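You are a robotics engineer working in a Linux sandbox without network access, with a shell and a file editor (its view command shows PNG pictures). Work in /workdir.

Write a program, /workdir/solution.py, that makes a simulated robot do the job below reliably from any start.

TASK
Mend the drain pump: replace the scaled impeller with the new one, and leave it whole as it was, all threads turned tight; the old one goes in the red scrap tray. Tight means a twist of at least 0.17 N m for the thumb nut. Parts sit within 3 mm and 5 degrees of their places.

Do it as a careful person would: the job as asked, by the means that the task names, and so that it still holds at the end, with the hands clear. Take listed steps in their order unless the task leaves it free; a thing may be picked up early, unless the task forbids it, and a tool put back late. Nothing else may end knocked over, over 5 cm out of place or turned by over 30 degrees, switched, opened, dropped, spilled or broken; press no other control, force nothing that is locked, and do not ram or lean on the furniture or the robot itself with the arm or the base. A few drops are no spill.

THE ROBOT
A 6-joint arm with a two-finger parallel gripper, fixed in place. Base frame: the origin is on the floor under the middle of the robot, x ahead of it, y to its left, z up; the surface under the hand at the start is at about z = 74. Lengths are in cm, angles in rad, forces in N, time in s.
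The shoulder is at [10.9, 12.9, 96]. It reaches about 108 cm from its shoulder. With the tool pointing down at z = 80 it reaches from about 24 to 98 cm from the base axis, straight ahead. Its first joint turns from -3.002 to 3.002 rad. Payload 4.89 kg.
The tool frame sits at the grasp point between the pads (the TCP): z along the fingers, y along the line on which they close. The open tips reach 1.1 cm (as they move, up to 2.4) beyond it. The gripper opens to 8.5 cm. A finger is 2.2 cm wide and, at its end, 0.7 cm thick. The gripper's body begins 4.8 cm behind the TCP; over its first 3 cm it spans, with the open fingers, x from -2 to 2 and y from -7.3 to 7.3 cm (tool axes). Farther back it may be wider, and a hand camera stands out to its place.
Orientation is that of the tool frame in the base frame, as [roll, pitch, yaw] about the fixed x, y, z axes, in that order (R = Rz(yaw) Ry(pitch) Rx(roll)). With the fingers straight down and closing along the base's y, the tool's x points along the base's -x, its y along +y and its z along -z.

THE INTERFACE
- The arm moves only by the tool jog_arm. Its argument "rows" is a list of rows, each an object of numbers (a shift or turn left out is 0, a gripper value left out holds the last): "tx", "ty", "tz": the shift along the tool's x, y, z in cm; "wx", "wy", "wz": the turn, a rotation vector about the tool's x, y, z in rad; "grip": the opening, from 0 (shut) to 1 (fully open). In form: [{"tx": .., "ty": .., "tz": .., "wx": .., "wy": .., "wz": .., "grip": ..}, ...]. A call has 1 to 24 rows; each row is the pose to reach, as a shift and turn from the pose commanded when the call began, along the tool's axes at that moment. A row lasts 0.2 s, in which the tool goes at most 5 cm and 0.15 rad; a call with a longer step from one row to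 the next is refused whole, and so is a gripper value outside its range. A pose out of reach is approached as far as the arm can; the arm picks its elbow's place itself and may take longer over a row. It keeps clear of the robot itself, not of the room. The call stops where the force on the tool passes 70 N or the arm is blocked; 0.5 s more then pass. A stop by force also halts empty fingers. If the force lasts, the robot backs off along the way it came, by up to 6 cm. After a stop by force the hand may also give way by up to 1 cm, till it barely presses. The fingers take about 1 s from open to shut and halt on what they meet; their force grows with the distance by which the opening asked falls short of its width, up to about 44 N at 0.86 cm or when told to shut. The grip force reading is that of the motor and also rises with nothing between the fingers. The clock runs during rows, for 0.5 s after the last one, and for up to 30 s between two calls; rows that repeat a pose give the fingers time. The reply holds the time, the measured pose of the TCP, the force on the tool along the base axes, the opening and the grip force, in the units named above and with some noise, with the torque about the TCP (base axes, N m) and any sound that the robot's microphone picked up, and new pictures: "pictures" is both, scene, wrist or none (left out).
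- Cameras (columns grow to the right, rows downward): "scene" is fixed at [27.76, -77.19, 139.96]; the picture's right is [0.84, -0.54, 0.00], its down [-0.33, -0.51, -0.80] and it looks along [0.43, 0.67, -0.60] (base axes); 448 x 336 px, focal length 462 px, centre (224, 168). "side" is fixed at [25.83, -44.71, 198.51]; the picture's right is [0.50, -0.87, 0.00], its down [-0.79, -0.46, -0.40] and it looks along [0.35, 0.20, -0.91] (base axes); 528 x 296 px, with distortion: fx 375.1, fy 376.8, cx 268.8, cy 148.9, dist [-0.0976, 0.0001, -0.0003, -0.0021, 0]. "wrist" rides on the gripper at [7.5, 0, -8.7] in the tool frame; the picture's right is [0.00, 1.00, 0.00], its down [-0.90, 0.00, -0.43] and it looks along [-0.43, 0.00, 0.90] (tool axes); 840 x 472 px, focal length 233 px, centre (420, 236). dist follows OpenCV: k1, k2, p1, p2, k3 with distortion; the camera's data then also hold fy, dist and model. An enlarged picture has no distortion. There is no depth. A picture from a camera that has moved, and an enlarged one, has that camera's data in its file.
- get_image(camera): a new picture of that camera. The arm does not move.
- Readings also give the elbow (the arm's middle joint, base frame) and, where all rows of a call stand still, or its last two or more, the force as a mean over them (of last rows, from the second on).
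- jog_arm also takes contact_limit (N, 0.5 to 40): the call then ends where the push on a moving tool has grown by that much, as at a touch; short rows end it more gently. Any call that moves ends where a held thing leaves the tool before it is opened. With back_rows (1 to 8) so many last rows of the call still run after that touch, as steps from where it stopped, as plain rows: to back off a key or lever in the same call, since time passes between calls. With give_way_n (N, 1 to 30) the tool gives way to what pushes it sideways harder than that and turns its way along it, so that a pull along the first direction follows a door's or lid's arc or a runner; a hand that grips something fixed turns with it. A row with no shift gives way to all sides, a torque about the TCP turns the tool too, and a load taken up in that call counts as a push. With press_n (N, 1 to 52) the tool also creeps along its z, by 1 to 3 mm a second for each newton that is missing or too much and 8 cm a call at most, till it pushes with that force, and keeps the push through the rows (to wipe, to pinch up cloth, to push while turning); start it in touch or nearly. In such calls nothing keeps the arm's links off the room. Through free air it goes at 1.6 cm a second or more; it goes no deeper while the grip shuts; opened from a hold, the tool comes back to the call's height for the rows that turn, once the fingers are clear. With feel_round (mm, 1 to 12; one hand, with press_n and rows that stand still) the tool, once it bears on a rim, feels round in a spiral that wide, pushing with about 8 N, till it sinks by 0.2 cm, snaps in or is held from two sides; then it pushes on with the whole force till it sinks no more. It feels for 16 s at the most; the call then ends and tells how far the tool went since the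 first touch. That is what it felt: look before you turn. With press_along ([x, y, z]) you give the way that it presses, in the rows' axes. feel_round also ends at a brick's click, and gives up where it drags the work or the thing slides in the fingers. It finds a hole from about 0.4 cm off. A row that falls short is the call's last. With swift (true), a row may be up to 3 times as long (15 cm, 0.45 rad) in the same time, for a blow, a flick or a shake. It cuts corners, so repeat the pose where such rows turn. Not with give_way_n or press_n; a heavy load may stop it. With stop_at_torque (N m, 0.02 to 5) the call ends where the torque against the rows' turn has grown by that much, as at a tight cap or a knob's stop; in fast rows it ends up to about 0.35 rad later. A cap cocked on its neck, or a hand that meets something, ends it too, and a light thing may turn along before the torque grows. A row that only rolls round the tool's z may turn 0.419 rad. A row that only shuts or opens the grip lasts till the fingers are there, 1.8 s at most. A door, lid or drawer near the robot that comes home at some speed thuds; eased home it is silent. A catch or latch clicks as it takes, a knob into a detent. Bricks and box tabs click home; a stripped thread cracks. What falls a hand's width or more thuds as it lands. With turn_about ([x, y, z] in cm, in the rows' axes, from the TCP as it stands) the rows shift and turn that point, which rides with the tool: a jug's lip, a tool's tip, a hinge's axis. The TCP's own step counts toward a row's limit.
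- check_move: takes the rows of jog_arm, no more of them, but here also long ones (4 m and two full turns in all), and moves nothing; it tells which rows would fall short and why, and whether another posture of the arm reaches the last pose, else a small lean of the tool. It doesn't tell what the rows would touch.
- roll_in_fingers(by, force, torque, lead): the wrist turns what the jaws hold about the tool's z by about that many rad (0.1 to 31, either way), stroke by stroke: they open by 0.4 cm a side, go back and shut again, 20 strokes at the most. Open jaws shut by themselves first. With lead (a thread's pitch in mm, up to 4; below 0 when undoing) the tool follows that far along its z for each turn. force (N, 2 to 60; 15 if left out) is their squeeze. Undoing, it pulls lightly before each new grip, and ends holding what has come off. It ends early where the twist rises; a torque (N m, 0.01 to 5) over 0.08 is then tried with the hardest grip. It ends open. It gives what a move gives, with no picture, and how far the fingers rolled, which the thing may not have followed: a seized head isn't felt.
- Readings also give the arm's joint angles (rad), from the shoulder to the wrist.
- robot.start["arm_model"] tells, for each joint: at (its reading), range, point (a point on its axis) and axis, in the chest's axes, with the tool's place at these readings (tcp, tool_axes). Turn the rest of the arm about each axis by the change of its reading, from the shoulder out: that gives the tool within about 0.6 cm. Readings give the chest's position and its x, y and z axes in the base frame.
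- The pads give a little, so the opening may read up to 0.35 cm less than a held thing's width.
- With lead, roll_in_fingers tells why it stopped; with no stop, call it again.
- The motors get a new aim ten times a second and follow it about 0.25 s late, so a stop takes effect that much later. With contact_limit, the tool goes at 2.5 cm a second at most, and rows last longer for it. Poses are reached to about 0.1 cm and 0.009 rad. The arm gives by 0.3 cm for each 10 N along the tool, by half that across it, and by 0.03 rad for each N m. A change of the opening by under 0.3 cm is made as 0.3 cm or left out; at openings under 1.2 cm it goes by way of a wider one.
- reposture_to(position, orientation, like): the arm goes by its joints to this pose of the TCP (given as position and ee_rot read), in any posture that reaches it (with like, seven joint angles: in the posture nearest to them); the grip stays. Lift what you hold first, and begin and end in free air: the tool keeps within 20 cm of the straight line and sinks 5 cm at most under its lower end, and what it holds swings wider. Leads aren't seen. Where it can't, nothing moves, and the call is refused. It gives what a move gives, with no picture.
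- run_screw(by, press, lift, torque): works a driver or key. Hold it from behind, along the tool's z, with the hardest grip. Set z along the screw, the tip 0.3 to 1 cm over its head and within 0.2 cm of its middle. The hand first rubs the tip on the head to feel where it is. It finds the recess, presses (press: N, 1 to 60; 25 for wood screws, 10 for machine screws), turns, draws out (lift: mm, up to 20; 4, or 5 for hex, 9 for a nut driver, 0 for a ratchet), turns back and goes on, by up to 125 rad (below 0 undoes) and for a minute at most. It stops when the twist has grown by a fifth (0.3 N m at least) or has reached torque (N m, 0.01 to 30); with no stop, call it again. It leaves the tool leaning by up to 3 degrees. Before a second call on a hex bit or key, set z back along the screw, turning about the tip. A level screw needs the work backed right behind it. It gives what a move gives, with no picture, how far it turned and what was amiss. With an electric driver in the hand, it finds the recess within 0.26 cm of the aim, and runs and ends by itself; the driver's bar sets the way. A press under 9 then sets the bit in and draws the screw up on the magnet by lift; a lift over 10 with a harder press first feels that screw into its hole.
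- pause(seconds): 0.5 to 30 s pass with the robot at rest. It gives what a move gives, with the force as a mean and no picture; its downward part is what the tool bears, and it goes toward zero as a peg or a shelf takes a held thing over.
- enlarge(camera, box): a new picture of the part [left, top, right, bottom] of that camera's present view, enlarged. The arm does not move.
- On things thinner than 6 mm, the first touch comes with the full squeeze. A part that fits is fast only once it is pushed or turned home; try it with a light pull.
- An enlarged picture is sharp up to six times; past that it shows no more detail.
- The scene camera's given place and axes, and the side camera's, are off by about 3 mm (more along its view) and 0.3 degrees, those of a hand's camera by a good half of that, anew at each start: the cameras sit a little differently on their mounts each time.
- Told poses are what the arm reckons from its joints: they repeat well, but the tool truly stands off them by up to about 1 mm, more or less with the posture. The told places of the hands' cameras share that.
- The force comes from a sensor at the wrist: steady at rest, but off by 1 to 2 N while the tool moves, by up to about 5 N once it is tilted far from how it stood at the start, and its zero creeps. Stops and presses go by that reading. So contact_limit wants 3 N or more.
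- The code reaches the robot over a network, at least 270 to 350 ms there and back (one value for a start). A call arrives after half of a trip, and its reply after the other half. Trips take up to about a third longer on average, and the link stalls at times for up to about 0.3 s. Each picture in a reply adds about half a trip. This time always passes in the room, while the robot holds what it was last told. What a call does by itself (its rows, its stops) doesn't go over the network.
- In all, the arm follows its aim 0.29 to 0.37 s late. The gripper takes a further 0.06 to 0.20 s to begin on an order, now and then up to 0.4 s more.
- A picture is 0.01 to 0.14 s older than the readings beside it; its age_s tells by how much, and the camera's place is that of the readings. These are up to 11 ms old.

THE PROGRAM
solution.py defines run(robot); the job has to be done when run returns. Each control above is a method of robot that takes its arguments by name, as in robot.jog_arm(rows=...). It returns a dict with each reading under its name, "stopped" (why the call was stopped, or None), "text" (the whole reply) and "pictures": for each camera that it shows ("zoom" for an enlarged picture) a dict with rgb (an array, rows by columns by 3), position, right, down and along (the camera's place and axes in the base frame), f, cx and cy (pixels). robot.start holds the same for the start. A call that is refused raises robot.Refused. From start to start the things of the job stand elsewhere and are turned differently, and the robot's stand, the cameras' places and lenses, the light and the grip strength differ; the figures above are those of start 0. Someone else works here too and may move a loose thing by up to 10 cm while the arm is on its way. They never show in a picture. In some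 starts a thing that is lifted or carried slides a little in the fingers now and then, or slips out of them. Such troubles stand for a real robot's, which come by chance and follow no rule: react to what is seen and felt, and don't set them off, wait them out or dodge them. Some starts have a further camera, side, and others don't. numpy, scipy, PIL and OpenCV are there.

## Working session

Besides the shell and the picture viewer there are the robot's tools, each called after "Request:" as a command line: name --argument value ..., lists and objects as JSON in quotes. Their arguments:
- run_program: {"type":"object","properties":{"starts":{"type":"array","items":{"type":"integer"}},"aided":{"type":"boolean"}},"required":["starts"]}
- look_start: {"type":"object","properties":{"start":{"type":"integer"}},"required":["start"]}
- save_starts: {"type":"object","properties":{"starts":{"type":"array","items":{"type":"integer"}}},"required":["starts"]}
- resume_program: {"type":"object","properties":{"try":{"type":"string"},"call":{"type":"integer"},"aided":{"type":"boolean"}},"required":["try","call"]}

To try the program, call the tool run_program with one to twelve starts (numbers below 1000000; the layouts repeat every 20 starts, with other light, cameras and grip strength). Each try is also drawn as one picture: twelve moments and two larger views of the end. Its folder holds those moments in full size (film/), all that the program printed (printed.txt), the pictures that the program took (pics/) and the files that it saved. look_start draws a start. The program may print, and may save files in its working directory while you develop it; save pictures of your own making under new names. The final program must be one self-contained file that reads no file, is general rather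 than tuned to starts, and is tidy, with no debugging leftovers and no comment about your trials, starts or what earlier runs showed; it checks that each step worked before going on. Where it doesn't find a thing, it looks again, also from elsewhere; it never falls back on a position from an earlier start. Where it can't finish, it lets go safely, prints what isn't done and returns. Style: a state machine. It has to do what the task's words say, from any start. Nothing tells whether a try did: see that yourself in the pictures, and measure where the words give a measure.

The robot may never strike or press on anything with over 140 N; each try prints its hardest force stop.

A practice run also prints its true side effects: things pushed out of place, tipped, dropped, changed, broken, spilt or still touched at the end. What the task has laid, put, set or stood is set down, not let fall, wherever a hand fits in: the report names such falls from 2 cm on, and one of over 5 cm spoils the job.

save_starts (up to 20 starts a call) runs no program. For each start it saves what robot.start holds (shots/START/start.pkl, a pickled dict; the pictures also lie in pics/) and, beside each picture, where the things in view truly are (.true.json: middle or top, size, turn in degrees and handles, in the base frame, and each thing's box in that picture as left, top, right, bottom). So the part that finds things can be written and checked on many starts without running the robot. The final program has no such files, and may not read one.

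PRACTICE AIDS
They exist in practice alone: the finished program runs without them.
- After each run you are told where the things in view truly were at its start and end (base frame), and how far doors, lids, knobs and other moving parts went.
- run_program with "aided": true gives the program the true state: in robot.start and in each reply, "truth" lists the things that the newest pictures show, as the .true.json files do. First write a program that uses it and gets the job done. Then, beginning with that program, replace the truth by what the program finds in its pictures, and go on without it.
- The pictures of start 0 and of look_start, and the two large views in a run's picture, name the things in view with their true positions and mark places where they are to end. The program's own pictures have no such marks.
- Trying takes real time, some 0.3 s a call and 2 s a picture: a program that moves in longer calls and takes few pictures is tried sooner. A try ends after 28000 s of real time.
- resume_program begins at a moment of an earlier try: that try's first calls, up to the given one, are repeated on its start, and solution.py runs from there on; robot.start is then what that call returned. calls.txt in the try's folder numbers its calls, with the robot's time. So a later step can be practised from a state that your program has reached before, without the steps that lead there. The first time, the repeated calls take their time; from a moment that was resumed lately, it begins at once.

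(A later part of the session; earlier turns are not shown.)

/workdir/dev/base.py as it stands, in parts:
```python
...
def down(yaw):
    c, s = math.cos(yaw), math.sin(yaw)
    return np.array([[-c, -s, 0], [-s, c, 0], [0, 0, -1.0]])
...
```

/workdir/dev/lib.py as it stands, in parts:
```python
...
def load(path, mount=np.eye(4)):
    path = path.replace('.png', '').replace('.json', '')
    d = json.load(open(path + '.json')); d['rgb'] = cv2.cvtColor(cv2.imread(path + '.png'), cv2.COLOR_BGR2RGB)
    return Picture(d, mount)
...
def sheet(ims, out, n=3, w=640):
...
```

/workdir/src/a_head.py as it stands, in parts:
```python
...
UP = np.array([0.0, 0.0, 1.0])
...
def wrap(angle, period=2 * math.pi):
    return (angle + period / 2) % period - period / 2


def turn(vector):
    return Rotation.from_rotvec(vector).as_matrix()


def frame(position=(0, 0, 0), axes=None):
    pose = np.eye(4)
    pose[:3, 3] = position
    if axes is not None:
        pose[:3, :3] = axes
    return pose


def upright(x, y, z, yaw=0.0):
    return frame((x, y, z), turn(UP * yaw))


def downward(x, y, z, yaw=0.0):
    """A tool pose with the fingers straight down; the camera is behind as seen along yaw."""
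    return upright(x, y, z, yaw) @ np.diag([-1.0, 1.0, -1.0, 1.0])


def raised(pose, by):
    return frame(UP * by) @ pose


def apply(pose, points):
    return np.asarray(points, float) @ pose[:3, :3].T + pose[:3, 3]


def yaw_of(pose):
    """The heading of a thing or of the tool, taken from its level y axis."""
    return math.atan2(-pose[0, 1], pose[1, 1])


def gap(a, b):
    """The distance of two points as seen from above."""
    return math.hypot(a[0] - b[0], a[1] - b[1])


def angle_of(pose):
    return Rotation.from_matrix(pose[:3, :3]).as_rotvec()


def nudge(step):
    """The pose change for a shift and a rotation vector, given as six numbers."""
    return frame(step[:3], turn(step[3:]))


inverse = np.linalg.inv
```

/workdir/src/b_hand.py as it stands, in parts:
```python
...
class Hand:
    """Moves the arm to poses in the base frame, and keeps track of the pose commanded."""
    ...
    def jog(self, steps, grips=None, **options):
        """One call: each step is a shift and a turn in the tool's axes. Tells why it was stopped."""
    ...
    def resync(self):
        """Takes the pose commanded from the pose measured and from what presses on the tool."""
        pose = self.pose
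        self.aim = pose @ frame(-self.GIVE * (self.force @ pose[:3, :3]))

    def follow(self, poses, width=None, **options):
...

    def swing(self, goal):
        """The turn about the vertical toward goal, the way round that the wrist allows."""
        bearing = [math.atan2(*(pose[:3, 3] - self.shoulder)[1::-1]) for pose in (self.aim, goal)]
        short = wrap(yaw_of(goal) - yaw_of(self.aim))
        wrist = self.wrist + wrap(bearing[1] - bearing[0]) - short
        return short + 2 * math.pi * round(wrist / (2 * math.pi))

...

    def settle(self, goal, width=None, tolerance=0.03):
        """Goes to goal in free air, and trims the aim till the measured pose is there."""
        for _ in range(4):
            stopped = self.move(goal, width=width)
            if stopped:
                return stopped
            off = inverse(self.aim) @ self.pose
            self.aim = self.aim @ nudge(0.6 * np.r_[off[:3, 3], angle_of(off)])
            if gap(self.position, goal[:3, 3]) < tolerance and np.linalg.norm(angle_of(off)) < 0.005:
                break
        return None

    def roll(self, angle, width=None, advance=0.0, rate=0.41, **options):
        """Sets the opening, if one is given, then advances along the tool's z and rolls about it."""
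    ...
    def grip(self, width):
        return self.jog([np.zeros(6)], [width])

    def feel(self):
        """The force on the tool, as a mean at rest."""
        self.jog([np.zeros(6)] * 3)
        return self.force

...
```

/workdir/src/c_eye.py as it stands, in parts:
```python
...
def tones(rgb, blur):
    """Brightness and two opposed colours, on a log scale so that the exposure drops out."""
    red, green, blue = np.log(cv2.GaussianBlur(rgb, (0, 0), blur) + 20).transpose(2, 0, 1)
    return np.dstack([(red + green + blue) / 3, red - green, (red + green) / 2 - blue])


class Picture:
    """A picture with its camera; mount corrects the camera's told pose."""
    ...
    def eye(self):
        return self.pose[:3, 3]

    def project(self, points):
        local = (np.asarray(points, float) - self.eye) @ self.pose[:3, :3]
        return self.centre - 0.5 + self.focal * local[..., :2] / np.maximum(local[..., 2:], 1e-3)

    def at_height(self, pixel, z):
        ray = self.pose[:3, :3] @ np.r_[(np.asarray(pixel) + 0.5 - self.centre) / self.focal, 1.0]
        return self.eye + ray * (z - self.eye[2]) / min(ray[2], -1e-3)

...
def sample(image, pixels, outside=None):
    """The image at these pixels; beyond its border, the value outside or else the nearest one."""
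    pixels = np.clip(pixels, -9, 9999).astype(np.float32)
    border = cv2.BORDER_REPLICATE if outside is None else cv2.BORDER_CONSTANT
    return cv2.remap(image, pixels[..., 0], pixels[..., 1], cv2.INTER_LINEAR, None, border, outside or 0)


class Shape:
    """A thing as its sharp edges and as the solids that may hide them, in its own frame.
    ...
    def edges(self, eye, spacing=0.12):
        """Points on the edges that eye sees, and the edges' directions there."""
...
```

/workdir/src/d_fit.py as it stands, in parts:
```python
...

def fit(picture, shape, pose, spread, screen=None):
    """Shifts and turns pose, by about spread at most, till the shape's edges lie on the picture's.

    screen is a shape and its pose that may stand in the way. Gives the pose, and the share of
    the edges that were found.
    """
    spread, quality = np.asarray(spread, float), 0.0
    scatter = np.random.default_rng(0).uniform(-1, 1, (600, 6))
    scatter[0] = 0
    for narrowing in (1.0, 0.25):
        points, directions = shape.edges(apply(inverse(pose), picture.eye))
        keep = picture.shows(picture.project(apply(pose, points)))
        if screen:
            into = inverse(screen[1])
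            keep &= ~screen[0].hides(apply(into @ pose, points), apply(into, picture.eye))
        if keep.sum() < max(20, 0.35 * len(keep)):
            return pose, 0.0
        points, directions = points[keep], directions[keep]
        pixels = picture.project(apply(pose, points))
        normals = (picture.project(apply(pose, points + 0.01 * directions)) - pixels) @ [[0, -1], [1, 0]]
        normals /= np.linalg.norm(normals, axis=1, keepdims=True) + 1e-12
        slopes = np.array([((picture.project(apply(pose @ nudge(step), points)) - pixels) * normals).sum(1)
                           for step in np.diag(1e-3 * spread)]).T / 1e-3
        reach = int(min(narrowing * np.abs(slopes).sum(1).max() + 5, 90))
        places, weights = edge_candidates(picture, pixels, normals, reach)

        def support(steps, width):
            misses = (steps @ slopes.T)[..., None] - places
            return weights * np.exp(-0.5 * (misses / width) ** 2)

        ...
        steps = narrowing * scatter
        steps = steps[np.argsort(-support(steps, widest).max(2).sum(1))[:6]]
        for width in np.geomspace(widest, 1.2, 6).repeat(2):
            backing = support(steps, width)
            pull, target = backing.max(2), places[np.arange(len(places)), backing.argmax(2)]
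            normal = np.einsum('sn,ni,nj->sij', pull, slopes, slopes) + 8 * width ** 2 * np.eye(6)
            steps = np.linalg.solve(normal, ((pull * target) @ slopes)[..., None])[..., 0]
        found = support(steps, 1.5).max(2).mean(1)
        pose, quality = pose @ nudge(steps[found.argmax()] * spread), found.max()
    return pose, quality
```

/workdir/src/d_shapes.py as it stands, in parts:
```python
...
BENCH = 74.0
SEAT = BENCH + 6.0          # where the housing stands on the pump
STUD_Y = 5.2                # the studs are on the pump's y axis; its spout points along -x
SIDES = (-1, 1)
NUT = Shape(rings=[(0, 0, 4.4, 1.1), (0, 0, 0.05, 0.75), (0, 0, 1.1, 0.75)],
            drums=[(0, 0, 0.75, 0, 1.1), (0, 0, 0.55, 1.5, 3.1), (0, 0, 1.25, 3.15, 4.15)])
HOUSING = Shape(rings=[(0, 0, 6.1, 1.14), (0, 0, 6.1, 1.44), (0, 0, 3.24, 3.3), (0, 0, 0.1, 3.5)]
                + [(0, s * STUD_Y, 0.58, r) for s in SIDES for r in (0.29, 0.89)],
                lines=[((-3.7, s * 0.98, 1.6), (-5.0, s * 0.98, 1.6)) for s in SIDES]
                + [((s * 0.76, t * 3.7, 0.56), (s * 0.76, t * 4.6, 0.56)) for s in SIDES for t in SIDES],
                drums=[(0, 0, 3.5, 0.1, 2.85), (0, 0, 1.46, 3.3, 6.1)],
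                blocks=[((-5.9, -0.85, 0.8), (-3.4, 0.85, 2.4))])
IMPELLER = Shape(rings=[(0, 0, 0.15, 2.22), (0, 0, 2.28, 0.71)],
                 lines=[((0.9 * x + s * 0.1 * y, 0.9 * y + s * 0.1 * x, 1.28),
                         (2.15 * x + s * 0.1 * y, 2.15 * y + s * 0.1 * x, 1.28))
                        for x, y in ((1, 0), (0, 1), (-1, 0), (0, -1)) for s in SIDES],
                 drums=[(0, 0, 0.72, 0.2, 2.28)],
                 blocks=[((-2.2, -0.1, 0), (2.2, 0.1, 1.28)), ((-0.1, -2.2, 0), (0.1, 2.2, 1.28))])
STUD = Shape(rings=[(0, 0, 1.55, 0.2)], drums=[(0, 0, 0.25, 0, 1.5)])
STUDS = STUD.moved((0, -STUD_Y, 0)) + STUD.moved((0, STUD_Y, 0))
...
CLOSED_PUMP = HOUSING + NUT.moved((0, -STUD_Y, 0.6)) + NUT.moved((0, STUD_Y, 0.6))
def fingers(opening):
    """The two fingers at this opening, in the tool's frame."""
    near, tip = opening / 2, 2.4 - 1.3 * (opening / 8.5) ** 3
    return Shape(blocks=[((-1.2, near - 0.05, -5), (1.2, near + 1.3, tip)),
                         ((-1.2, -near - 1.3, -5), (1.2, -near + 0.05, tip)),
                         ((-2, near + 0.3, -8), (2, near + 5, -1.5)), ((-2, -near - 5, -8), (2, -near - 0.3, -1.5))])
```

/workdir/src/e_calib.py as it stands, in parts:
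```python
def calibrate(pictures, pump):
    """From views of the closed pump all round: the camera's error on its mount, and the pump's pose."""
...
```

```bash
cd /workdir && python3 - <<'E'
s=open('src/b_hand.py').read()
i=s.index('    def swing(self'); j=s.index('    def settle(')
s=s[:i]+'''    def wrist_at(self, goal):
        """The wrist's angle at goal, between -pi and pi."""
        bearings = [math.atan2(*(pose[:3, 3] - self.shoulder)[1::-1]) for pose in (self.aim, goal)]
        return wrap(self.wrist + bearings[1] - bearings[0] + yaw_of(self.aim) - yaw_of(goal))

    def line(self, start, goal, stride):
        """Poses on the straight way to goal; the tool turns the way round that the wrist allows."""
        swing = wrap(yaw_of(goal) - yaw_of(start))
        if abs(swing) > 0.05:
            swing += 2 * math.pi * round((self.wrist - swing - self.wrist_at(goal)) / (2 * math.pi))
        lean = angle_of(inverse(frame(axes=turn(UP * swing)) @ start) @ goal)
        shift = goal[:3, 3] - start[:3, 3]
        count = max(1, math.ceil(np.linalg.norm(shift) / stride),
                    math.ceil((abs(swing) + np.linalg.norm(lean)) / 0.14))
        return [frame(start[:3, 3] + s * shift, turn(UP * s * swing) @ start[:3, :3] @ turn(s * lean))
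                for s in np.arange(1, count + 1) / count]

    def move(self, goal, stride=4.0, width=None, **options):
        """Goes to goal in a straight line, by stride cm a row."""
        return self.follow(self.line(self.aim, goal, stride), width, **options)

    def hop(self, goal, height, stride=4.0, width=None):
        """Goes to goal by way of this height at least: straight up, across and straight down."""
        height = max(height, goal[2, 3])
        start = raised(self.aim, max(0.0, height - self.aim[2, 3]))
        end = raised(goal, height - goal[2, 3])
        if height > self.aim[2, 3] + 0.3:
            stopped = self.follow(self.line(self.aim, start, stride))
            if stopped:
                return stopped
        poses = self.line(self.aim, end, stride)
        if height > goal[2, 3]:
            poses += [end] + self.line(end, goal, min(stride, 2.5))
        return self.follow(poses, width)

'''+s[j:]
open('src/b_hand.py','w').write(s)
s=open('src/d_fit.py').read()
s=s.replace("def fit(picture, shape, pose, spread, screen=None):","def fit(picture, shape, pose, spread, screen=None, about=np.eye(4)):")
s=s.replace('''    screen is a shape and its pose that may stand in the way. Gives the pose, and the share of
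    the edges that were found.
    """
''','''    spread is taken along and round the axes of about, a frame that rides with the shape. screen is
    a shape and its pose that may stand in the way. Gives the pose, and the share of edges found.
    """
    def changed(step):
        return pose @ about @ nudge(step) @ inverse(about)

''')
s=s.replace("apply(pose @ nudge(step), points)","apply(changed(step), points)").replace("pose @ nudge(steps[found.argmax()] * spread)","changed(steps[found.argmax()] * spread)")
open('src/d_fit.py','w').write(s)
s=open('src/d_shapes.py').read()
s=s.replace("STUD = Shape(","HOUSING_BODY = Shape(HOUSING.rings[:4], drums=HOUSING.drums)\nSTUD = Shape(")
s=s.replace("lines=[((-3.7, s * 0.98, 1.6), (-5.0, s * 0.98, 1.6)) for s in SIDES]","lines=[((-3.6, s * 0.98, 1.6), (-5.0, s * 0.98, 1.6)) for s in SIDES]")
open('src/d_shapes.py','w').write(s)
E
cat > src/f_plan.py <<'E'


def plan_view(picture, centre, half, step=0.25):
    """The picture laid flat on a level grid about the pose centre: its tones, and the grid's points."""
    ticks = np.arange(-half, half, step)
    points = apply(centre, np.dstack([*np.meshgrid(ticks, ticks), np.zeros((len(ticks),) * 2)]))
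    return tones(sample(picture.rgb, picture.project(points), outside=0), 0.7), points


def find_tray(picture, near, half):
    """The pose of the red tray's floor, or None."""
    view, points = plan_view(picture, upright(near[0], near[1], BENCH + 3), half)
    red = cv2.morphologyEx((view[..., 1] > 0.6).astype(np.uint8), cv2.MORPH_CLOSE, np.ones((5, 5)))
    best = None
    for outline in cv2.findContours(red, cv2.RETR_EXTERNAL, cv2.CHAIN_APPROX_NONE)[0]:
        middle, sides, degrees = cv2.minAreaRect(points[outline[:, 0, 1], outline[:, 0, 0], :2].astype(np.float32))
        misfit = abs(max(sides) - 10) + abs(min(sides) - 8.5)
        if min(sides) > 6 and max(sides) < 16 and (best is None or misfit < best[0]):
            best = misfit, upright(*middle, BENCH + 0.4, math.radians(degrees + 90 * (sides[1] > sides[0])))
    return best and best[1]


def bare_bench(picture, centre, half):
    """Points of a grid on the bench, and how far each is from anything that isn't bare wood."""
    view, points = plan_view(picture, centre, half)
    middle = view[len(view) // 4:-len(view) // 4, len(view) // 4:-len(view) // 4]
    wood = np.median(middle.reshape(-1, 3), axis=0)
    steep = np.linalg.norm(np.dstack(np.gradient(view, axis=(0, 1))), axis=2)
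    other = (steep > 0.07) | (view[..., 2] < 0.4 * wood[2]) | (view[..., 1] > wood[1] + 0.3)
    bare = cv2.medianBlur((~other).astype(np.uint8), 3)
    bare[[0, -1]] = bare[:, [0, -1]] = 0
    return points, cv2.distanceTransform(bare, cv2.DIST_L2, 5) * 2 * half / len(view)


def warmth(picture, pose, points):
    """How much yellower than grey the picture is at these points of a thing."""
    return float(np.median(sample(picture.fine, picture.project(apply(pose, points))[None])[..., 2]))
E
cat > src/g_job.py <<'E'


# ---------------------------------------------------------------------------- the job

class Setback(Exception):
    """A step didn't work; its state begins again with a fresh look."""


class Part:
    """A loose part: how it looks, how it is held, and where it was last seen."""

    def __init__(self, name, shape, radius, height, width, hold, grips, period):
        self.name, self.shape, self.radius, self.height = name, shape, radius, height
        self.width, self.hold = width, hold     # the opening on it; the TCP's height over its foot
        self.grips = grips                      # the headings at which the fingers fit on it
        self.period = period                    # the turn after which it looks the same; 0 if round
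        self.pose = None

    def turns(self):
        """Turns about its axis, close enough for one of them to match its edges."""
        angles = np.arange(0, self.period, 0.4 / self.radius) if self.period else [0.0]
        return [upright(0, 0, 0, angle) for angle in angles]


def thumb_nut():
    return Part('thumb nut', NUT, 1.25, 4.4, 2.48, 5.65, np.arange(12) * math.pi / 6, 0)


def impeller(name):
    return Part(name, IMPELLER, 2.2, 2.4, 1.38, 3.9, np.arange(4) * math.pi / 2, math.pi / 2)


class Job:
    SEARCH_Z = BENCH + 36       # the TCP's heights: over the leaflets,
    SURVEY_Z = BENCH + 26       # for a view of the work place,
    PASS_Z = BENCH + 16         # and for the empty hand to pass over the pump
    CARRY_Z = BENCH + 10        # the height of a carried part's foot
    PITCH = 0.08
    STROKE = 5.2
    TRIES = 6

    def __init__(self, robot):
        self.robot, self.hand = robot, Hand(robot)
        self.lens = Picture(robot.start['pictures'].get('wrist') or self.ask_picture('wrist'))
        self.camera_on_tool = inverse(self.hand.pose) @ self.lens.told
        self.mount = np.eye(4)
        self.pump = self.tray = self.held = self.grasp = None
        self.nuts = {side: thumb_nut() for side in SIDES}
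        self.housing = Part('housing', HOUSING, 6.1, 6.1, 3.0, 6.0, (np.arange(12) + 0.5) * math.pi / 6, 2 * math.pi)
        self.old, self.new = impeller('scaled impeller'), impeller('new impeller')
        self.parts = [*self.nuts.values(), self.housing, self.old, self.new]

    # ------------------------------------------------------------------ the state machine

    def run(self):
        states = [('find the pump', self.find_pump),
                  ('take off the right thumb nut', lambda: self.remove_nut(-1)),
                  ('take off the left thumb nut', lambda: self.remove_nut(1)),
                  ('lift off the housing', self.remove_housing),
                  ('put the scaled impeller in the scrap tray', self.scrap_old),
                  ('fit the new impeller', self.fit_new),
                  ('put the housing back', self.fit_housing),
                  ('screw on the right thumb nut', lambda: self.fit_nut(-1)),
                  ('screw on the left thumb nut', lambda: self.fit_nut(1)),
                  ('tighten the left thumb nut', lambda: self.tighten(1)),
                  ('tighten the right thumb nut', lambda: self.tighten(-1)),
                  ('check the work', self.inspect)]
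        state, setbacks = 0, [0] * len(states)
        while state < len(states) and setbacks[state] < self.TRIES:
            name, work = states[state]
            try:
                work()
                state += 1
            except (Setback, self.robot.Refused) as trouble:
                print(f'{name}: {trouble}')
                setbacks[state] += 1
                self.let_go()
        self.withdraw()
        if state < len(states):
            print('Not done: ' + '; '.join(name for name, _ in states[state:]) + '.')
        else:
            print('The pump is mended.')

    # ------------------------------------------------------------------ the states

    def find_pump(self):
        guess = self.first_guess()
        bearing = math.atan2(*(guess - self.hand.shoulder)[1::-1])
        place = upright(guess[0], guess[1], 0, bearing)
        for x, y in ((0, 0), (-14, 0), (-4, -18), (-4, 18), (-20, -25), (-20, 25)):
            self.check(self.hand.hop(place @ downward(x, y, self.SEARCH_Z), self.SEARCH_Z))
            picture = self.picture()
            for _, body in sweep(picture, HOUSING_BODY, [place @ upright(x, y, SEAT)], 30)[:3]:
                score, pose = sweep(picture, CLOSED_PUMP, [body @ spin for spin in self.housing.turns()], 0.4)[0]
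                if score > 0.4 and self.measure_pump(pose):
                    return
        raise Setback('it is not in sight')

    def measure_pump(self, pose):
        """Looks at the pump from all round, which also shows how the camera sits on the hand."""
        self.mount = np.eye(4)
        self.check(self.hand.hop(pose @ downward(0, 0, self.SURVEY_Z - SEAT), self.SEARCH_Z))
        pictures = [self.zoom(apply(pose, (0, 0, 3)), 8)]
        pose, quality = max((fit(pictures[0], CLOSED_PUMP, pose @ upright(0, 0, 0, yaw), (0.8, 0.8, 0.4, 0, 0, 0.1))
                             for yaw in (0, math.pi)), key=lambda found: found[1])
        if quality < 0.45:
            return False
        pose = upright(*pose[:2, 3], SEAT, yaw_of(pose))
        self.check(self.hand.move(pose @ downward(0, 0, 11)))
        for wrist in (-2.35, -0.8, 0.8, 2.35):
            self.check(self.hand.roll(wrist - self.hand.wrist))
            pictures.append(self.zoom(apply(pose, (0, 0, 4)), 7.5))
        solved = calibrate(pictures, pose)
        if solved is None:
            return False
        self.mount, self.pump = solved
        self.housing.pose, self.old.pose = self.pump, raised(self.pump, 0.3)
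        for side, nut in self.nuts.items():
            nut.pose = self.nut_seat(side)
        return True

    def remove_nut(self, side):
        nut = self.nuts[side]
        place = self.free_place(nut, (-12, 9 * side))
        if self.nut_on_stud(side) is not None:
            self.unscrew(side)
        else:
            self.fetch(nut)
        self.set_down(place)

    def remove_housing(self):
        place = self.free_place(self.housing, (-16, 0))
        self.fetch(self.housing)
        self.set_down(place)

    def scrap_old(self):
        self.fetch(self.old)
        self.tray = self.locate_tray()
        self.set_down(upright(*self.tray[:3, 3], yaw_of(self.pump)))
        if not self.in_tray():
            raise Setback('it is not in the tray')

    def fit_new(self):
        seat = raised(self.pump, 0.3)
        height = self.height_on(self.new, seat, 1.7) if self.is_at(self.new, seat) else None
        if height is None:
            self.fetch(self.new)
            self.line_up(raised(seat, 2.3))
            self.check(self.hand.jog([np.zeros(6)] * 4, press_n=25, feel_round=3), 'felt', 'sank')
            self.release()
            self.new.pose = seat
            height = self.height_on(self.new, seat, 1.7)
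        if height is not None and height > 0.1:
            self.press_home(raised(seat, height))
            height = self.height_on(self.new, seat, 1.7)
        if height is None or height > 0.15:
            raise Setback('it is not home on the shaft')

    def fit_housing(self):
        self.fetch(self.housing)
        self.insert(self.pump, 2.2, 0.3)
        self.release()
        height = self.height_on(self.housing, self.pump, 1.8)
        if height is None or height > 0.15:
            raise Setback('it is not seated over the studs')

    def fit_nut(self, side):
        nut, seat = self.nuts[side], self.nut_seat(side)
        if not self.is_at(nut, seat) or self.nut_on_stud(side) is None:
            self.fetch(nut)
            self.insert(raised(seat, 0.5), 1.2, 0.25)
            self.release()
        if self.nut_on_stud(side) is None:
            raise Setback('it does not stand on its stud')
        self.screw_on(side)
        height = self.nut_on_stud(side)
        if height is None or height > 0.15:
            raise Setback('it has not run down its thread')

    def tighten(self, side):
        self.straddle(side, -2.0)
        for torque in (0.3, 0.24):
            self.hand.reply = self.robot.roll_in_fingers(by=3, lead=10 * self.PITCH, force=30, torque=torque)
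            self.hand.resync()
            if 'torque asked for' in self.hand.reply['text']:
                self.release()
                return
        raise Setback('the twist asked for was not reached')

    def inspect(self):
        self.fly(self.pump @ downward(0, 0, 12))
        pose, quality = fit(self.zoom(apply(self.pump, (0, 0, 4)), 7.5), CLOSED_PUMP, self.pump, (0.3, 0.3, 0.3, 0, 0, 0.05))
        if quality < 0.45 or np.linalg.norm(pose[:3, 3] - self.pump[:3, 3]) > 0.2:
            raise Setback('the pump does not look as it did')
        if not self.in_tray():
            self.scrap_old()

    # ------------------------------------------------------------------ the thumb nuts

    def nut_seat(self, side):
        return self.pump @ frame((0, side * STUD_Y, 0.6))

    def nut_on_stud(self, side):
        """How far over its seat the nut stands on this stud, or None if it isn't there."""
        return self.height_on(self.nuts[side], self.nut_seat(side), 1.0)

    def straddle(self, side, wrist):
        """Puts the open fingers round the nut's head, with the wrist wound to this angle."""
        nut = self.nuts[side]
        goal = self.nut_seat(side) @ downward(0, 0, nut.hold)
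        goal = raised(goal, 0.5 * (nut.pose[2, 3] - self.nut_seat(side)[2, 3]))
        self.fly(raised(goal, 3.5), nut.width + 1.0)
        self.check(self.hand.roll(wrist - self.hand.wrist))
        goal = downward(*goal[:3, 3], yaw_of(self.hand.aim))
        self.check(self.hand.settle(raised(goal, 2.0)))
        self.check(self.hand.move(goal, 0.5, contact_limit=8))
        self.check(self.hand.settle(goal))

    def unscrew(self, side):
        """Undoes the nut stroke by stroke, and ends holding it once a light pull lifts it."""
        nut, hand = self.nuts[side], self.hand
        self.straddle(side, self.STROKE / 2)
        rise = self.PITCH * self.STROKE / (2 * math.pi)
        for stroke in range(16):
            self.check(hand.roll(-self.STROKE, width=0, advance=-rise * (stroke < 8)))
            self.check_grip(nut)
            if stroke >= 6:
                rest, before = hand.aim, hand.feel()
                self.check(hand.move(raised(rest, 0.5), 0.25))
                if (before - hand.feel())[2] < 4:
                    self.check_grip(nut)
                    self.held, self.grasp = nut, inverse(downward(0, 0, nut.hold - 0.25))
                    return
                self.check(hand.move(rest, 0.25))
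            self.check(hand.roll(self.STROKE, width=nut.width + 1.0))
        raise Setback('it does not come off its thread')

    def screw_on(self, side):
        """Runs the nut down stroke by stroke, pressing lightly, till the twist rises."""
        nut, hand = self.nuts[side], self.hand
        self.straddle(side, -self.STROKE / 2)
        for _ in range(14):
            hand.grip(0)
            self.check_grip(nut)
            stopped = hand.roll(self.STROKE, advance=0.15, stop_at_torque=0.1)
            if stopped:
                break
            self.check(hand.roll(-self.STROKE, width=nut.width + 1.0, advance=-0.15))
        self.release()

    # ------------------------------------------------------------------ handling parts

    def check(self, stopped, *allowed):
        if stopped and not any(word in stopped for word in allowed):
            raise Setback(f'the move was stopped: {stopped}')

    def check_grip(self, part):
        if abs(self.hand.opening - part.width) > 0.3:
            raise Setback(f'the {part.name} is not in the fingers')

    def fly(self, goal, width=None):
        """Takes the empty hand to goal, over the pump unless it is close by already."""
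        near = gap(goal[:3, 3], self.hand.aim[:3, 3]) < 1.0
        self.check(self.hand.hop(goal, goal[2, 3] if near else self.PASS_Z, width=width))

    def grip_pose(self, part, pose):
        """The tool's pose on the part, as near to the pump's heading as its grips allow."""
        def cost(grip):
            tool = pose @ downward(0, 0, part.hold, grip)
            return (wrap(yaw_of(tool) - yaw_of(self.pump)) ** 2 + (wrap(grip) ** 2 if part is self.housing else 0)
                    + 10 * (abs(self.hand.wrist_at(tool)) > Hand.ROLL_LIMIT))
        return pose @ downward(0, 0, part.hold, min(part.grips, key=cost))

    def fetch(self, part):
        """Finds the part wherever it is, grips it and lifts it clear."""
        hand = self.hand
        self.locate(part)
        goal = self.grip_pose(part, part.pose)
        self.check(hand.settle(raised(goal, 2.5), width=part.width + 1.3))
        self.check(hand.move(goal, 0.5, contact_limit=8))
        self.check(hand.settle(goal))
        hand.grip(0)
        self.check_grip(part)
        self.held, self.grasp = part, inverse(goal) @ part.pose
        self.check(hand.move(raised(hand.aim, 2.5), 0.5))
        self.check_grip(part)

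    def carry(self, goal):
        """Takes the held part to the pose goal."""
        tool = goal @ inverse(self.grasp)
        foot = self.CARRY_Z
        if self.held is not self.housing and self.is_at(self.housing, self.pump):
            way = np.linspace(self.hand.aim[:3, 3], tool[:3, 3], 40)
            tall = [part.pose[:3, 3] for part in self.parts if part is not self.held and part.pose is not None
                    and part.pose[2, 3] + part.height > foot]
            if any(gap(point, top) < 3 + self.held.radius for point in way for top in tall):
                foot = SEAT + 7.5
        self.check(self.hand.hop(tool, foot + tool[2, 3] - goal[2, 3], stride=3.0))
        self.check_grip(self.held)

    def nearest_turn(self, goal):
        """goal, turned as the held part's symmetry allows so that the tool faces the pump's way."""
        off = wrap(yaw_of(self.pump) - yaw_of(goal @ inverse(self.grasp)))
        period = self.held.period
        return goal @ upright(0, 0, 0, off - wrap(off, period) if period else off)

    def line_up(self, goal):
        """Holds the part at the pose goal, allowing for how it is seen to sit in the fingers."""
        self.carry(self.nearest_turn(raised(goal, 0.8)))
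        self.look_in_hand()
        tool = self.nearest_turn(goal) @ inverse(self.grasp)
        self.check(self.hand.settle(raised(tool, 0.3)))
        self.check(self.hand.move(tool, 0.3))

    def lower(self, depth):
        """Lowers the held part till it bears, by depth at most. Gives its pose then, or None."""
        stopped = self.hand.move(raised(self.hand.aim, -depth), 0.15, contact_limit=4)
        self.check_grip(self.held)
        return self.hand.pose @ self.grasp if stopped else None

    def set_down(self, place):
        part = self.held
        self.line_up(raised(place, 0.8))
        pose = self.lower(1.6)
        if pose is None or abs(pose[2, 3] - place[2, 3]) > 0.4:
            raise Setback(f'the {part.name} does not meet the surface where it should')
        self.release()
        part.pose = upright(*pose[:2, 3], place[2, 3], yaw_of(pose))

    def insert(self, seat, lead, slack):
        """Lowers the held part onto its seat from lead above; if it catches, tries a little aside."""
        for x, y in ((0, 0), (0, 0), (0.12, 0), (-0.12, 0), (0, 0.12), (0, -0.12)):
            self.line_up(seat @ frame((x, y, lead)))
            pose = self.lower(lead + 0.5)
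            if pose is not None and pose[2, 3] < seat[2, 3] + slack:
                self.held.pose = seat
                return
            self.check(self.hand.move(raised(self.hand.aim, lead), 0.5))
        raise Setback(f'the {self.held.name} does not go onto its place')

    def press_home(self, pose):
        """Pushes on the impeller's hub with the shut fingers."""
        goal = pose @ downward(0, 0, self.new.height + 2.4)
        self.check(self.hand.settle(raised(goal, 1.0), width=0))
        self.hand.move(raised(goal, -0.5), 0.15, contact_limit=4)
        self.hand.jog([np.zeros(6)] * 10, press_n=45)
        self.check(self.hand.move(raised(goal, 3), 1.0))

    def release(self):
        """Opens the fingers and lifts them clear."""
        width = (self.held.width if self.held else self.hand.opening) + 1.2
        self.hand.grip(width)
        self.held = None
        self.hand.resync()
        self.check(self.hand.move(self.hand.aim @ frame((0, 0, -3.5)), 1.0))

    def let_go(self):
        """After a setback: stands down whatever is still held, and gets the fingers clear."""
        try:
            if self.held is not None and abs(self.hand.opening - self.held.width) < 0.3:
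                self.held.pose = self.hand.pose @ self.grasp
                self.hand.move(raised(self.hand.aim, -14), 0.25, contact_limit=4)
                self.held.pose = self.hand.pose @ self.grasp
            elif self.held is not None:
                self.held.pose = self.hand.pose @ self.grasp
            self.release()
        except (Setback, self.robot.Refused) as trouble:
            print(f'letting go: {trouble}')

    def withdraw(self):
        self.hand.move(raised(self.hand.aim, max(0.0, self.SURVEY_Z - self.hand.aim[2, 3])))

    # ------------------------------------------------------------------ looking

    def ask_picture(self, camera):
        return self.robot.get_image(camera=camera)['pictures'][camera]

    def picture(self):
        return Picture(self.ask_picture('wrist'), self.mount)

    def zoom(self, point, half):
        """An enlarged wrist picture that shows half cm round the point."""
        local = apply(inverse(self.hand.pose @ self.camera_on_tool), point)
        middle = self.lens.centre + self.lens.focal * local[:2] / local[2]
        reach = max(30.0, self.lens.focal * half / local[2])
        middle = np.clip(middle, 10, self.lens.size - 10)
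        box = np.r_[np.maximum(middle - reach, 0), np.minimum(middle + reach, self.lens.size)]
        return Picture(self.robot.enlarge(camera='wrist', box=[int(v) for v in box])['pictures']['zoom'], self.mount)

    def screen(self):
        return fingers(self.hand.opening), self.hand.pose

    def first_guess(self):
        """Roughly where the work is: at the red tray, or else where the scene camera looks."""
        scene = Picture(self.ask_picture('scene'))
        middle = scene.at_height(scene.centre, BENCH)
        for picture in (scene, self.lens):
            self.tray = find_tray(picture, middle, 55)
            if self.tray is not None:
                return self.tray[:3, 3]
        return middle

    def is_at(self, part, seat):
        return part.pose is not None and gap(part.pose[:3, 3], seat[:3, 3]) < 1.0

    def view(self, part, pose):
        """A close picture from straight over the part."""
        goal = self.grip_pose(part, pose)
        self.fly(raised(goal, max(4.5, BENCH + 10.5 - goal[2, 3])), part.width + 2.5)
        return self.zoom(apply(pose, (0, 0, part.height / 2)), part.radius + 2)

    def height_on(self, part, seat, most):
        """How far over its seat the part stands, or None if it isn't there."""
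        picture = self.view(part, raised(seat, most / 2))
        pose, quality = fit(picture, part.shape, raised(seat, most / 2), (0.03, 0.03, most / 2 + 0.1, 0, 0, 0.08 * bool(part.period)), self.screen())
        if quality < 0.45:
            return None
        part.pose = pose
        return pose[2, 3] - seat[2, 3]

    def recognise(self, part, pose):
        """Looks closely for the part at about this pose; notes where it is if it is there."""
        picture = self.view(part, pose)
        _, pose = sweep(picture, part.shape, [pose @ spin for spin in part.turns()], 1.0, step=0.1)[0]
        pose, quality = fit(picture, part.shape, pose, (0.3, 0.3, 0, 0, 0, 0.1 * bool(part.period)), self.screen())
        if quality < 0.45 or not self.colour_fits(part, picture, pose):
            return False
        part.pose = pose
        return True

    def colour_fits(self, part, picture, pose):
        """The two impellers differ only in their colour."""
        if part.shape is not IMPELLER:
            return True
        disc = [(x, y, 0.2) for x in (-1.1, 1.1) for y in (-1.1, 1.1)] + [(0, 0, 2.4)]
        return (warmth(picture, pose, disc) < 0.35) == (part is self.new)

    def locate(self, part):
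        """Finds the part: where it was last seen, or else anywhere round the pump."""
        if part.pose is not None and self.recognise(part, upright(*part.pose[:3, 3], yaw_of(part.pose))):
            return
        others = [other.pose[:3, 3] for other in self.parts
                  if other is not part and other.shape is part.shape and other.pose is not None]
        for x, y in ((-5, 0), (10, -10), (-8, -18), (-8, 16), (-18, 0), (10, 10)):
            self.fly(self.pump @ downward(x, y, self.SURVEY_Z - SEAT), Hand.FULL_OPENING)
            picture = self.picture()
            middle = self.pump @ upright(x, y, BENCH - SEAT)
            tried = list(others)
            for score, pose in sweep(picture, part.shape, [middle @ spin for spin in part.turns()], 25):
                if score < 0.42 or len(tried) > len(others) + 1:
                    break
                if all(gap(pose[:3, 3], point) > 2 for point in tried) and self.colour_fits(part, picture, pose):
                    tried.append(pose[:3, 3])
                    if self.recognise(part, pose):
                        return
        raise Setback(f'the {part.name} is not in sight')

    def look_in_hand(self):
        """Measures how the held part sits in the fingers."""
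        part, tool = self.held, self.hand.pose
        pose = tool @ self.grasp
        picture = self.zoom(apply(pose, (0, 0, part.height / 2)), part.radius + 2)
        about = inverse(self.grasp) @ frame((0, 0, 1.5))
        pose, quality = fit(picture, part.shape, pose, (0.5, 0.08, 0.5, 0.01, 0.15, 0.15 * bool(part.period)),
                            self.screen(), about)
        if quality < 0.45:
            raise Setback(f'the {part.name} is not seen in the fingers')
        self.grasp = inverse(tool) @ pose

    def free_place(self, part, wish):
        """A bare place on the bench for the part, near wish in the pump's frame."""
        self.fly(self.pump @ downward(-6, 0, self.SURVEY_Z - SEAT), Hand.FULL_OPENING)
        points, room = bare_bench(self.picture(), self.pump @ upright(-12, 0, BENCH - SEAT), 22)
        local = apply(inverse(self.pump), points)
        cost = np.hypot(local[..., 0] - wish[0], local[..., 1] - wish[1])
        cost += 20 * np.maximum(0, max(4.5, part.radius + 2) - room)
        cost += 20 * np.maximum(0, local[..., 0] + 11)
        cost += 20 * np.maximum(0, 28 - np.linalg.norm((points - self.hand.shoulder)[..., :2], axis=2))
        best = np.unravel_index(cost.argmin(), cost.shape)
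        if room[best] < part.radius + 0.5:
            raise Setback('there is no bare place on the bench')
        return upright(*points[best], yaw_of(self.pump))

    def locate_tray(self):
        """Finds the tray, and looks again from straight over it."""
        height = self.CARRY_Z + 7
        views = [apply(self.pump, (x, y, 0)) for x, y in ((0, 15), (-12, 12), (-12, -5), (0, -15), (0, 25))]
        near = views[0] if self.tray is None else self.tray[:3, 3]
        for _ in range(8):
            self.check(self.hand.hop(upright(*near[:2], 0, yaw_of(self.pump)) @ downward(7, 0, height), height))
            tray = find_tray(self.picture(), near, 25)
            if tray is not None and gap(tray[:3, 3], near) < 2:
                return tray
            near = views.pop(0) if tray is None and views else near if tray is None else tray[:3, 3]
        raise Setback('the scrap tray is not in sight')

    def in_tray(self):
        """Whether the scaled impeller is seen to lie within the tray."""
        self.tray = self.locate_tray()
        picture = self.zoom(self.tray[:3, 3], 7)
        score, pose = sweep(picture, IMPELLER, [self.tray @ spin for spin in self.old.turns()], 3.0, step=0.15)[0]
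        if score > 0.35:
            self.old.pose = pose
        return score > 0.35


def run(robot):
    Job(robot).run()
E
cat > dev/shim.py <<'E'


# ---- development shim
import time as _time
_last = {}
class _Spy:
    def __init__(self, robot):
        self._r = robot; self.start = robot.start; self.Refused = robot.Refused
    def __getattr__(self, name):
        f = getattr(self._r, name)
        def call(**kw):
            r = f(**kw); _last['n'] = _last.get('n', 0) + 1
            if r.get('truth') is not None: _last['truth'] = r['truth']
            if 'clock' in r: _last['clock'] = r['clock']
            skip = ('joint angles', 'elbow', 'chest', 'position', 'ee_rot', 'contact_force', 'ft_torque', 'opening', 'grip_force', 'clock', 'joints allow', 'mean force', 'truth', 'picture')
            extra = [l for l in r.get('text', '').split('\n') if l and not l.startswith(skip)]
            if name in ('jog_arm', 'roll_in_fingers'):
                opts = {k: v for k, v in kw.items() if k != 'rows'}
                tag = '!' if (r['stopped'] or extra) else ' '
                _log(f"{tag} #{_last['n']} {name[:4]} {len(kw.get('rows', []))} {opts or ''} p={r['position']} q6={r['joint angles'][-1]} F={r.get('mean force') or r['contact_force']} Tz={r['ft_torque'][2]} o={r['opening']} {' | '.join(extra)[:260]}")
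            return r
        return call
def _log(s):
    with open('log.txt', 'a') as f: f.write(f"{_last.get('clock', 0):6.1f} {s}\n")
def _near(part, pose):
    name = {'housing': 'pump housing'}.get(part.name, part.name)
    c = apply(pose, (-1.2 if part.name == 'housing' else 0, 0, part.height / 2 - (0.02 if part.name == 'housing' else 0)))
    T = [t for t in _last.get('truth', []) if t['name'] == name and 'centre' in t]
    if not T: return ''
    t = min(T, key=lambda t: np.linalg.norm(np.array(t['centre']) - c))
    dy = wrap(yaw_of(pose) - math.radians(t['yaw'] + 90), part.period) if part.period else 0
    return f"err={np.round(c - t['centre'], 2)} dyaw={math.degrees(dy):.1f} tilt={math.degrees(math.acos(min(1, pose[2, 2]))):.1f}/{t['tilt']}"
_fit = fit
def fit(*a, **k):
    p, q = _fit(*a, **k); _last['q'] = round(float(q), 2); return p, q
_sweep = sweep
def sweep(*a, **k):
    F = _sweep(*a, **k); _last['s'] = [round(float(f[0]), 2) for f in F[:3]]; return F
def _wrap(name, after=None):
    f = getattr(Job, name)
    def g(self, *a, **k):
        if after is None: _log(f'> {name} {[getattr(x, "name", x) for x in a if not isinstance(x, np.ndarray)]}')
        try: r = f(self, *a, **k)
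        except Setback as e:
            _log(f'X {name}: {e} q={_last.get("q")} s={_last.get("s")}'); raise
        if after: _log(f'= {name} #{_last.get("n")} ' + after(self, r, *a))
        return r
    setattr(Job, name, g)
for _n in ('find_pump', 'remove_nut', 'remove_housing', 'scrap_old', 'fit_new', 'fit_housing', 'fit_nut', 'tighten', 'inspect', 'let_go', 'press_home', 'fetch'): _wrap(_n)
_wrap('measure_pump', lambda s, r, *a: f"{r} q={_last['q']} " + (f"pump={np.round(s.pump[:3, 3], 2)} {math.degrees(yaw_of(s.pump)):.1f} mount={np.round(s.mount[:3, 3], 2)} {_near(s.housing, s.pump)}" if r else ''))
_wrap('height_on', lambda s, r, p, *a: f"{p.name} h={r if r is None else round(r, 2)} q={_last['q']} {_near(p, p.pose) if p.pose is not None else ''} " + str([t['yaw'] for t in _last.get('truth', []) if t['name'] == p.name]))
_wrap('recognise', lambda s, r, p, *a: f"{p.name} {r} q={_last['q']} s={_last['s']} " + (f"at={np.round(p.pose[:3, 3], 1)} {_near(p, p.pose)}" if r else ''))
_wrap('look_in_hand', lambda s, r: f"{s.held.name} q={_last['q']} foot={np.round(s.grasp[:3, 3], 2)} {_near(s.held, s.hand.pose @ s.grasp)}")
_wrap('free_place', lambda s, r, p, w: f"{p.name} {np.round(apply(inverse(s.pump), r[:3, 3]), 1)}")
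_wrap('locate_tray', lambda s, r: f"{np.round(r[:3, 3], 1)} " + str([t['top'] for t in _last.get('truth', []) if t['name'] == 'scrap tray']))
_wrap('in_tray', lambda s, r: f"{r} s={_last['s']}")
_wrap('lower', lambda s, r, d: f"{None if r is None else np.round(r[:3, 3], 2)}")
def run(robot):
    t = _time.time(); Job(_Spy(robot)).run(); print('real', round(_time.time() - t))
E
cat > dev/build.sh <<'E'
#!/bin/sh
cd /workdir; cat src/a_head.py src/b_hand.py src/c_eye.py src/d_fit.py src/d_sweep.py src/d_shapes.py src/e_*.py src/f_*.py src/g_*.py "$@" > solution.py; python3 -m py_compile solution.py && wc -l solution.py
E
chmod +x dev/build.sh; dev/build.sh dev/shim.py
cat > /tmp/t7.py <<'E'
exec(open('/workdir/dev/spec.py').read())
o=[]
for s in range(20):
    p=load(f'/workdir/shots/{s}/pics/000_scene'); T=json.load(open(f'/workdir/shots/{s}/pics/000_scene.true.json'))['things']
    t=[t for t in T if t['name']=='scrap tray'][0]['top']; r=find_tray(p,p.at_height(p.centre,74),55)
    o.append(None if r is None else round(gap(r[:3,3],t),1))
print(o)
ims=[]
for s in (1,2,3,5,6,11):
    log=json.load(open(f'/workdir/runs/014_start{s}/log.json'))
    T=log['scene']; c=np.mean([t['centre'] for t in T if t['name']=='thumb nut'],0); yaw=math.radians([t for t in T if t['name']=='pump housing'][0]['yaw']+90)
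    p=load(sorted(glob.glob(f'/workdir/runs/014_start{s}/pics/*wrist.png'))[-1]); C=upright(c[0],c[1],74,yaw)@upright(-12,0,0)
    pts,room=bare_bench(p,C,22); im=sample(p.rgb,p.project(pts)).astype(np.uint8); im[room==0]//=3; im[room>4.5,1]=200; ims.append(im)
sheet(ims,'/workdir/pics/m_a.png',6,300)
E
python3 /tmp/t7.py
```

```text
1063 solution.py
[1.9, 1.6, 1.4, 0.3, 1.3, 1.5, 1.2, 0.4, 0.7, 0.8, 0.8, 1.4, 0.5, 2.5, 0.9, 1.4, 1.3, None, 2.0, 0.4]
```

View /workdir/pics/m_a.png

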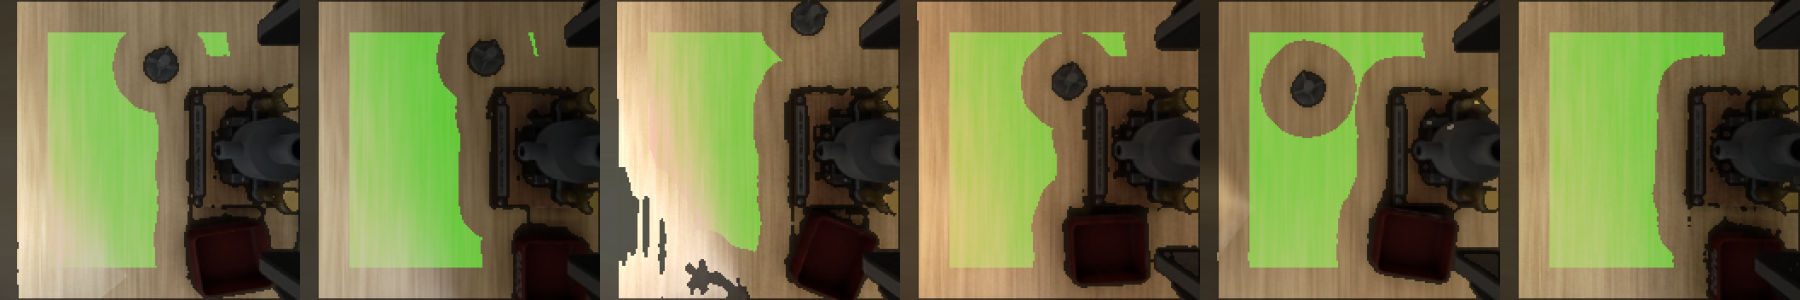

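```bash
cd /workdir && python3 - <<'E'
s=open('src/g_job.py').read()
s=s.replace("""        local = apply(inverse(self.pump), points)
""","""        for other in self.parts:
            if other is not part and other.pose is not None:
                room = np.minimum(room, np.linalg.norm((points - other.pose[:3, 3])[..., :2], axis=2) - other.radius)
        local = apply(inverse(self.pump), points)
""")
open('src/g_job.py','w').write(s)
E
dev/build.sh dev/shim.py
```

```text
1066 solution.py
```

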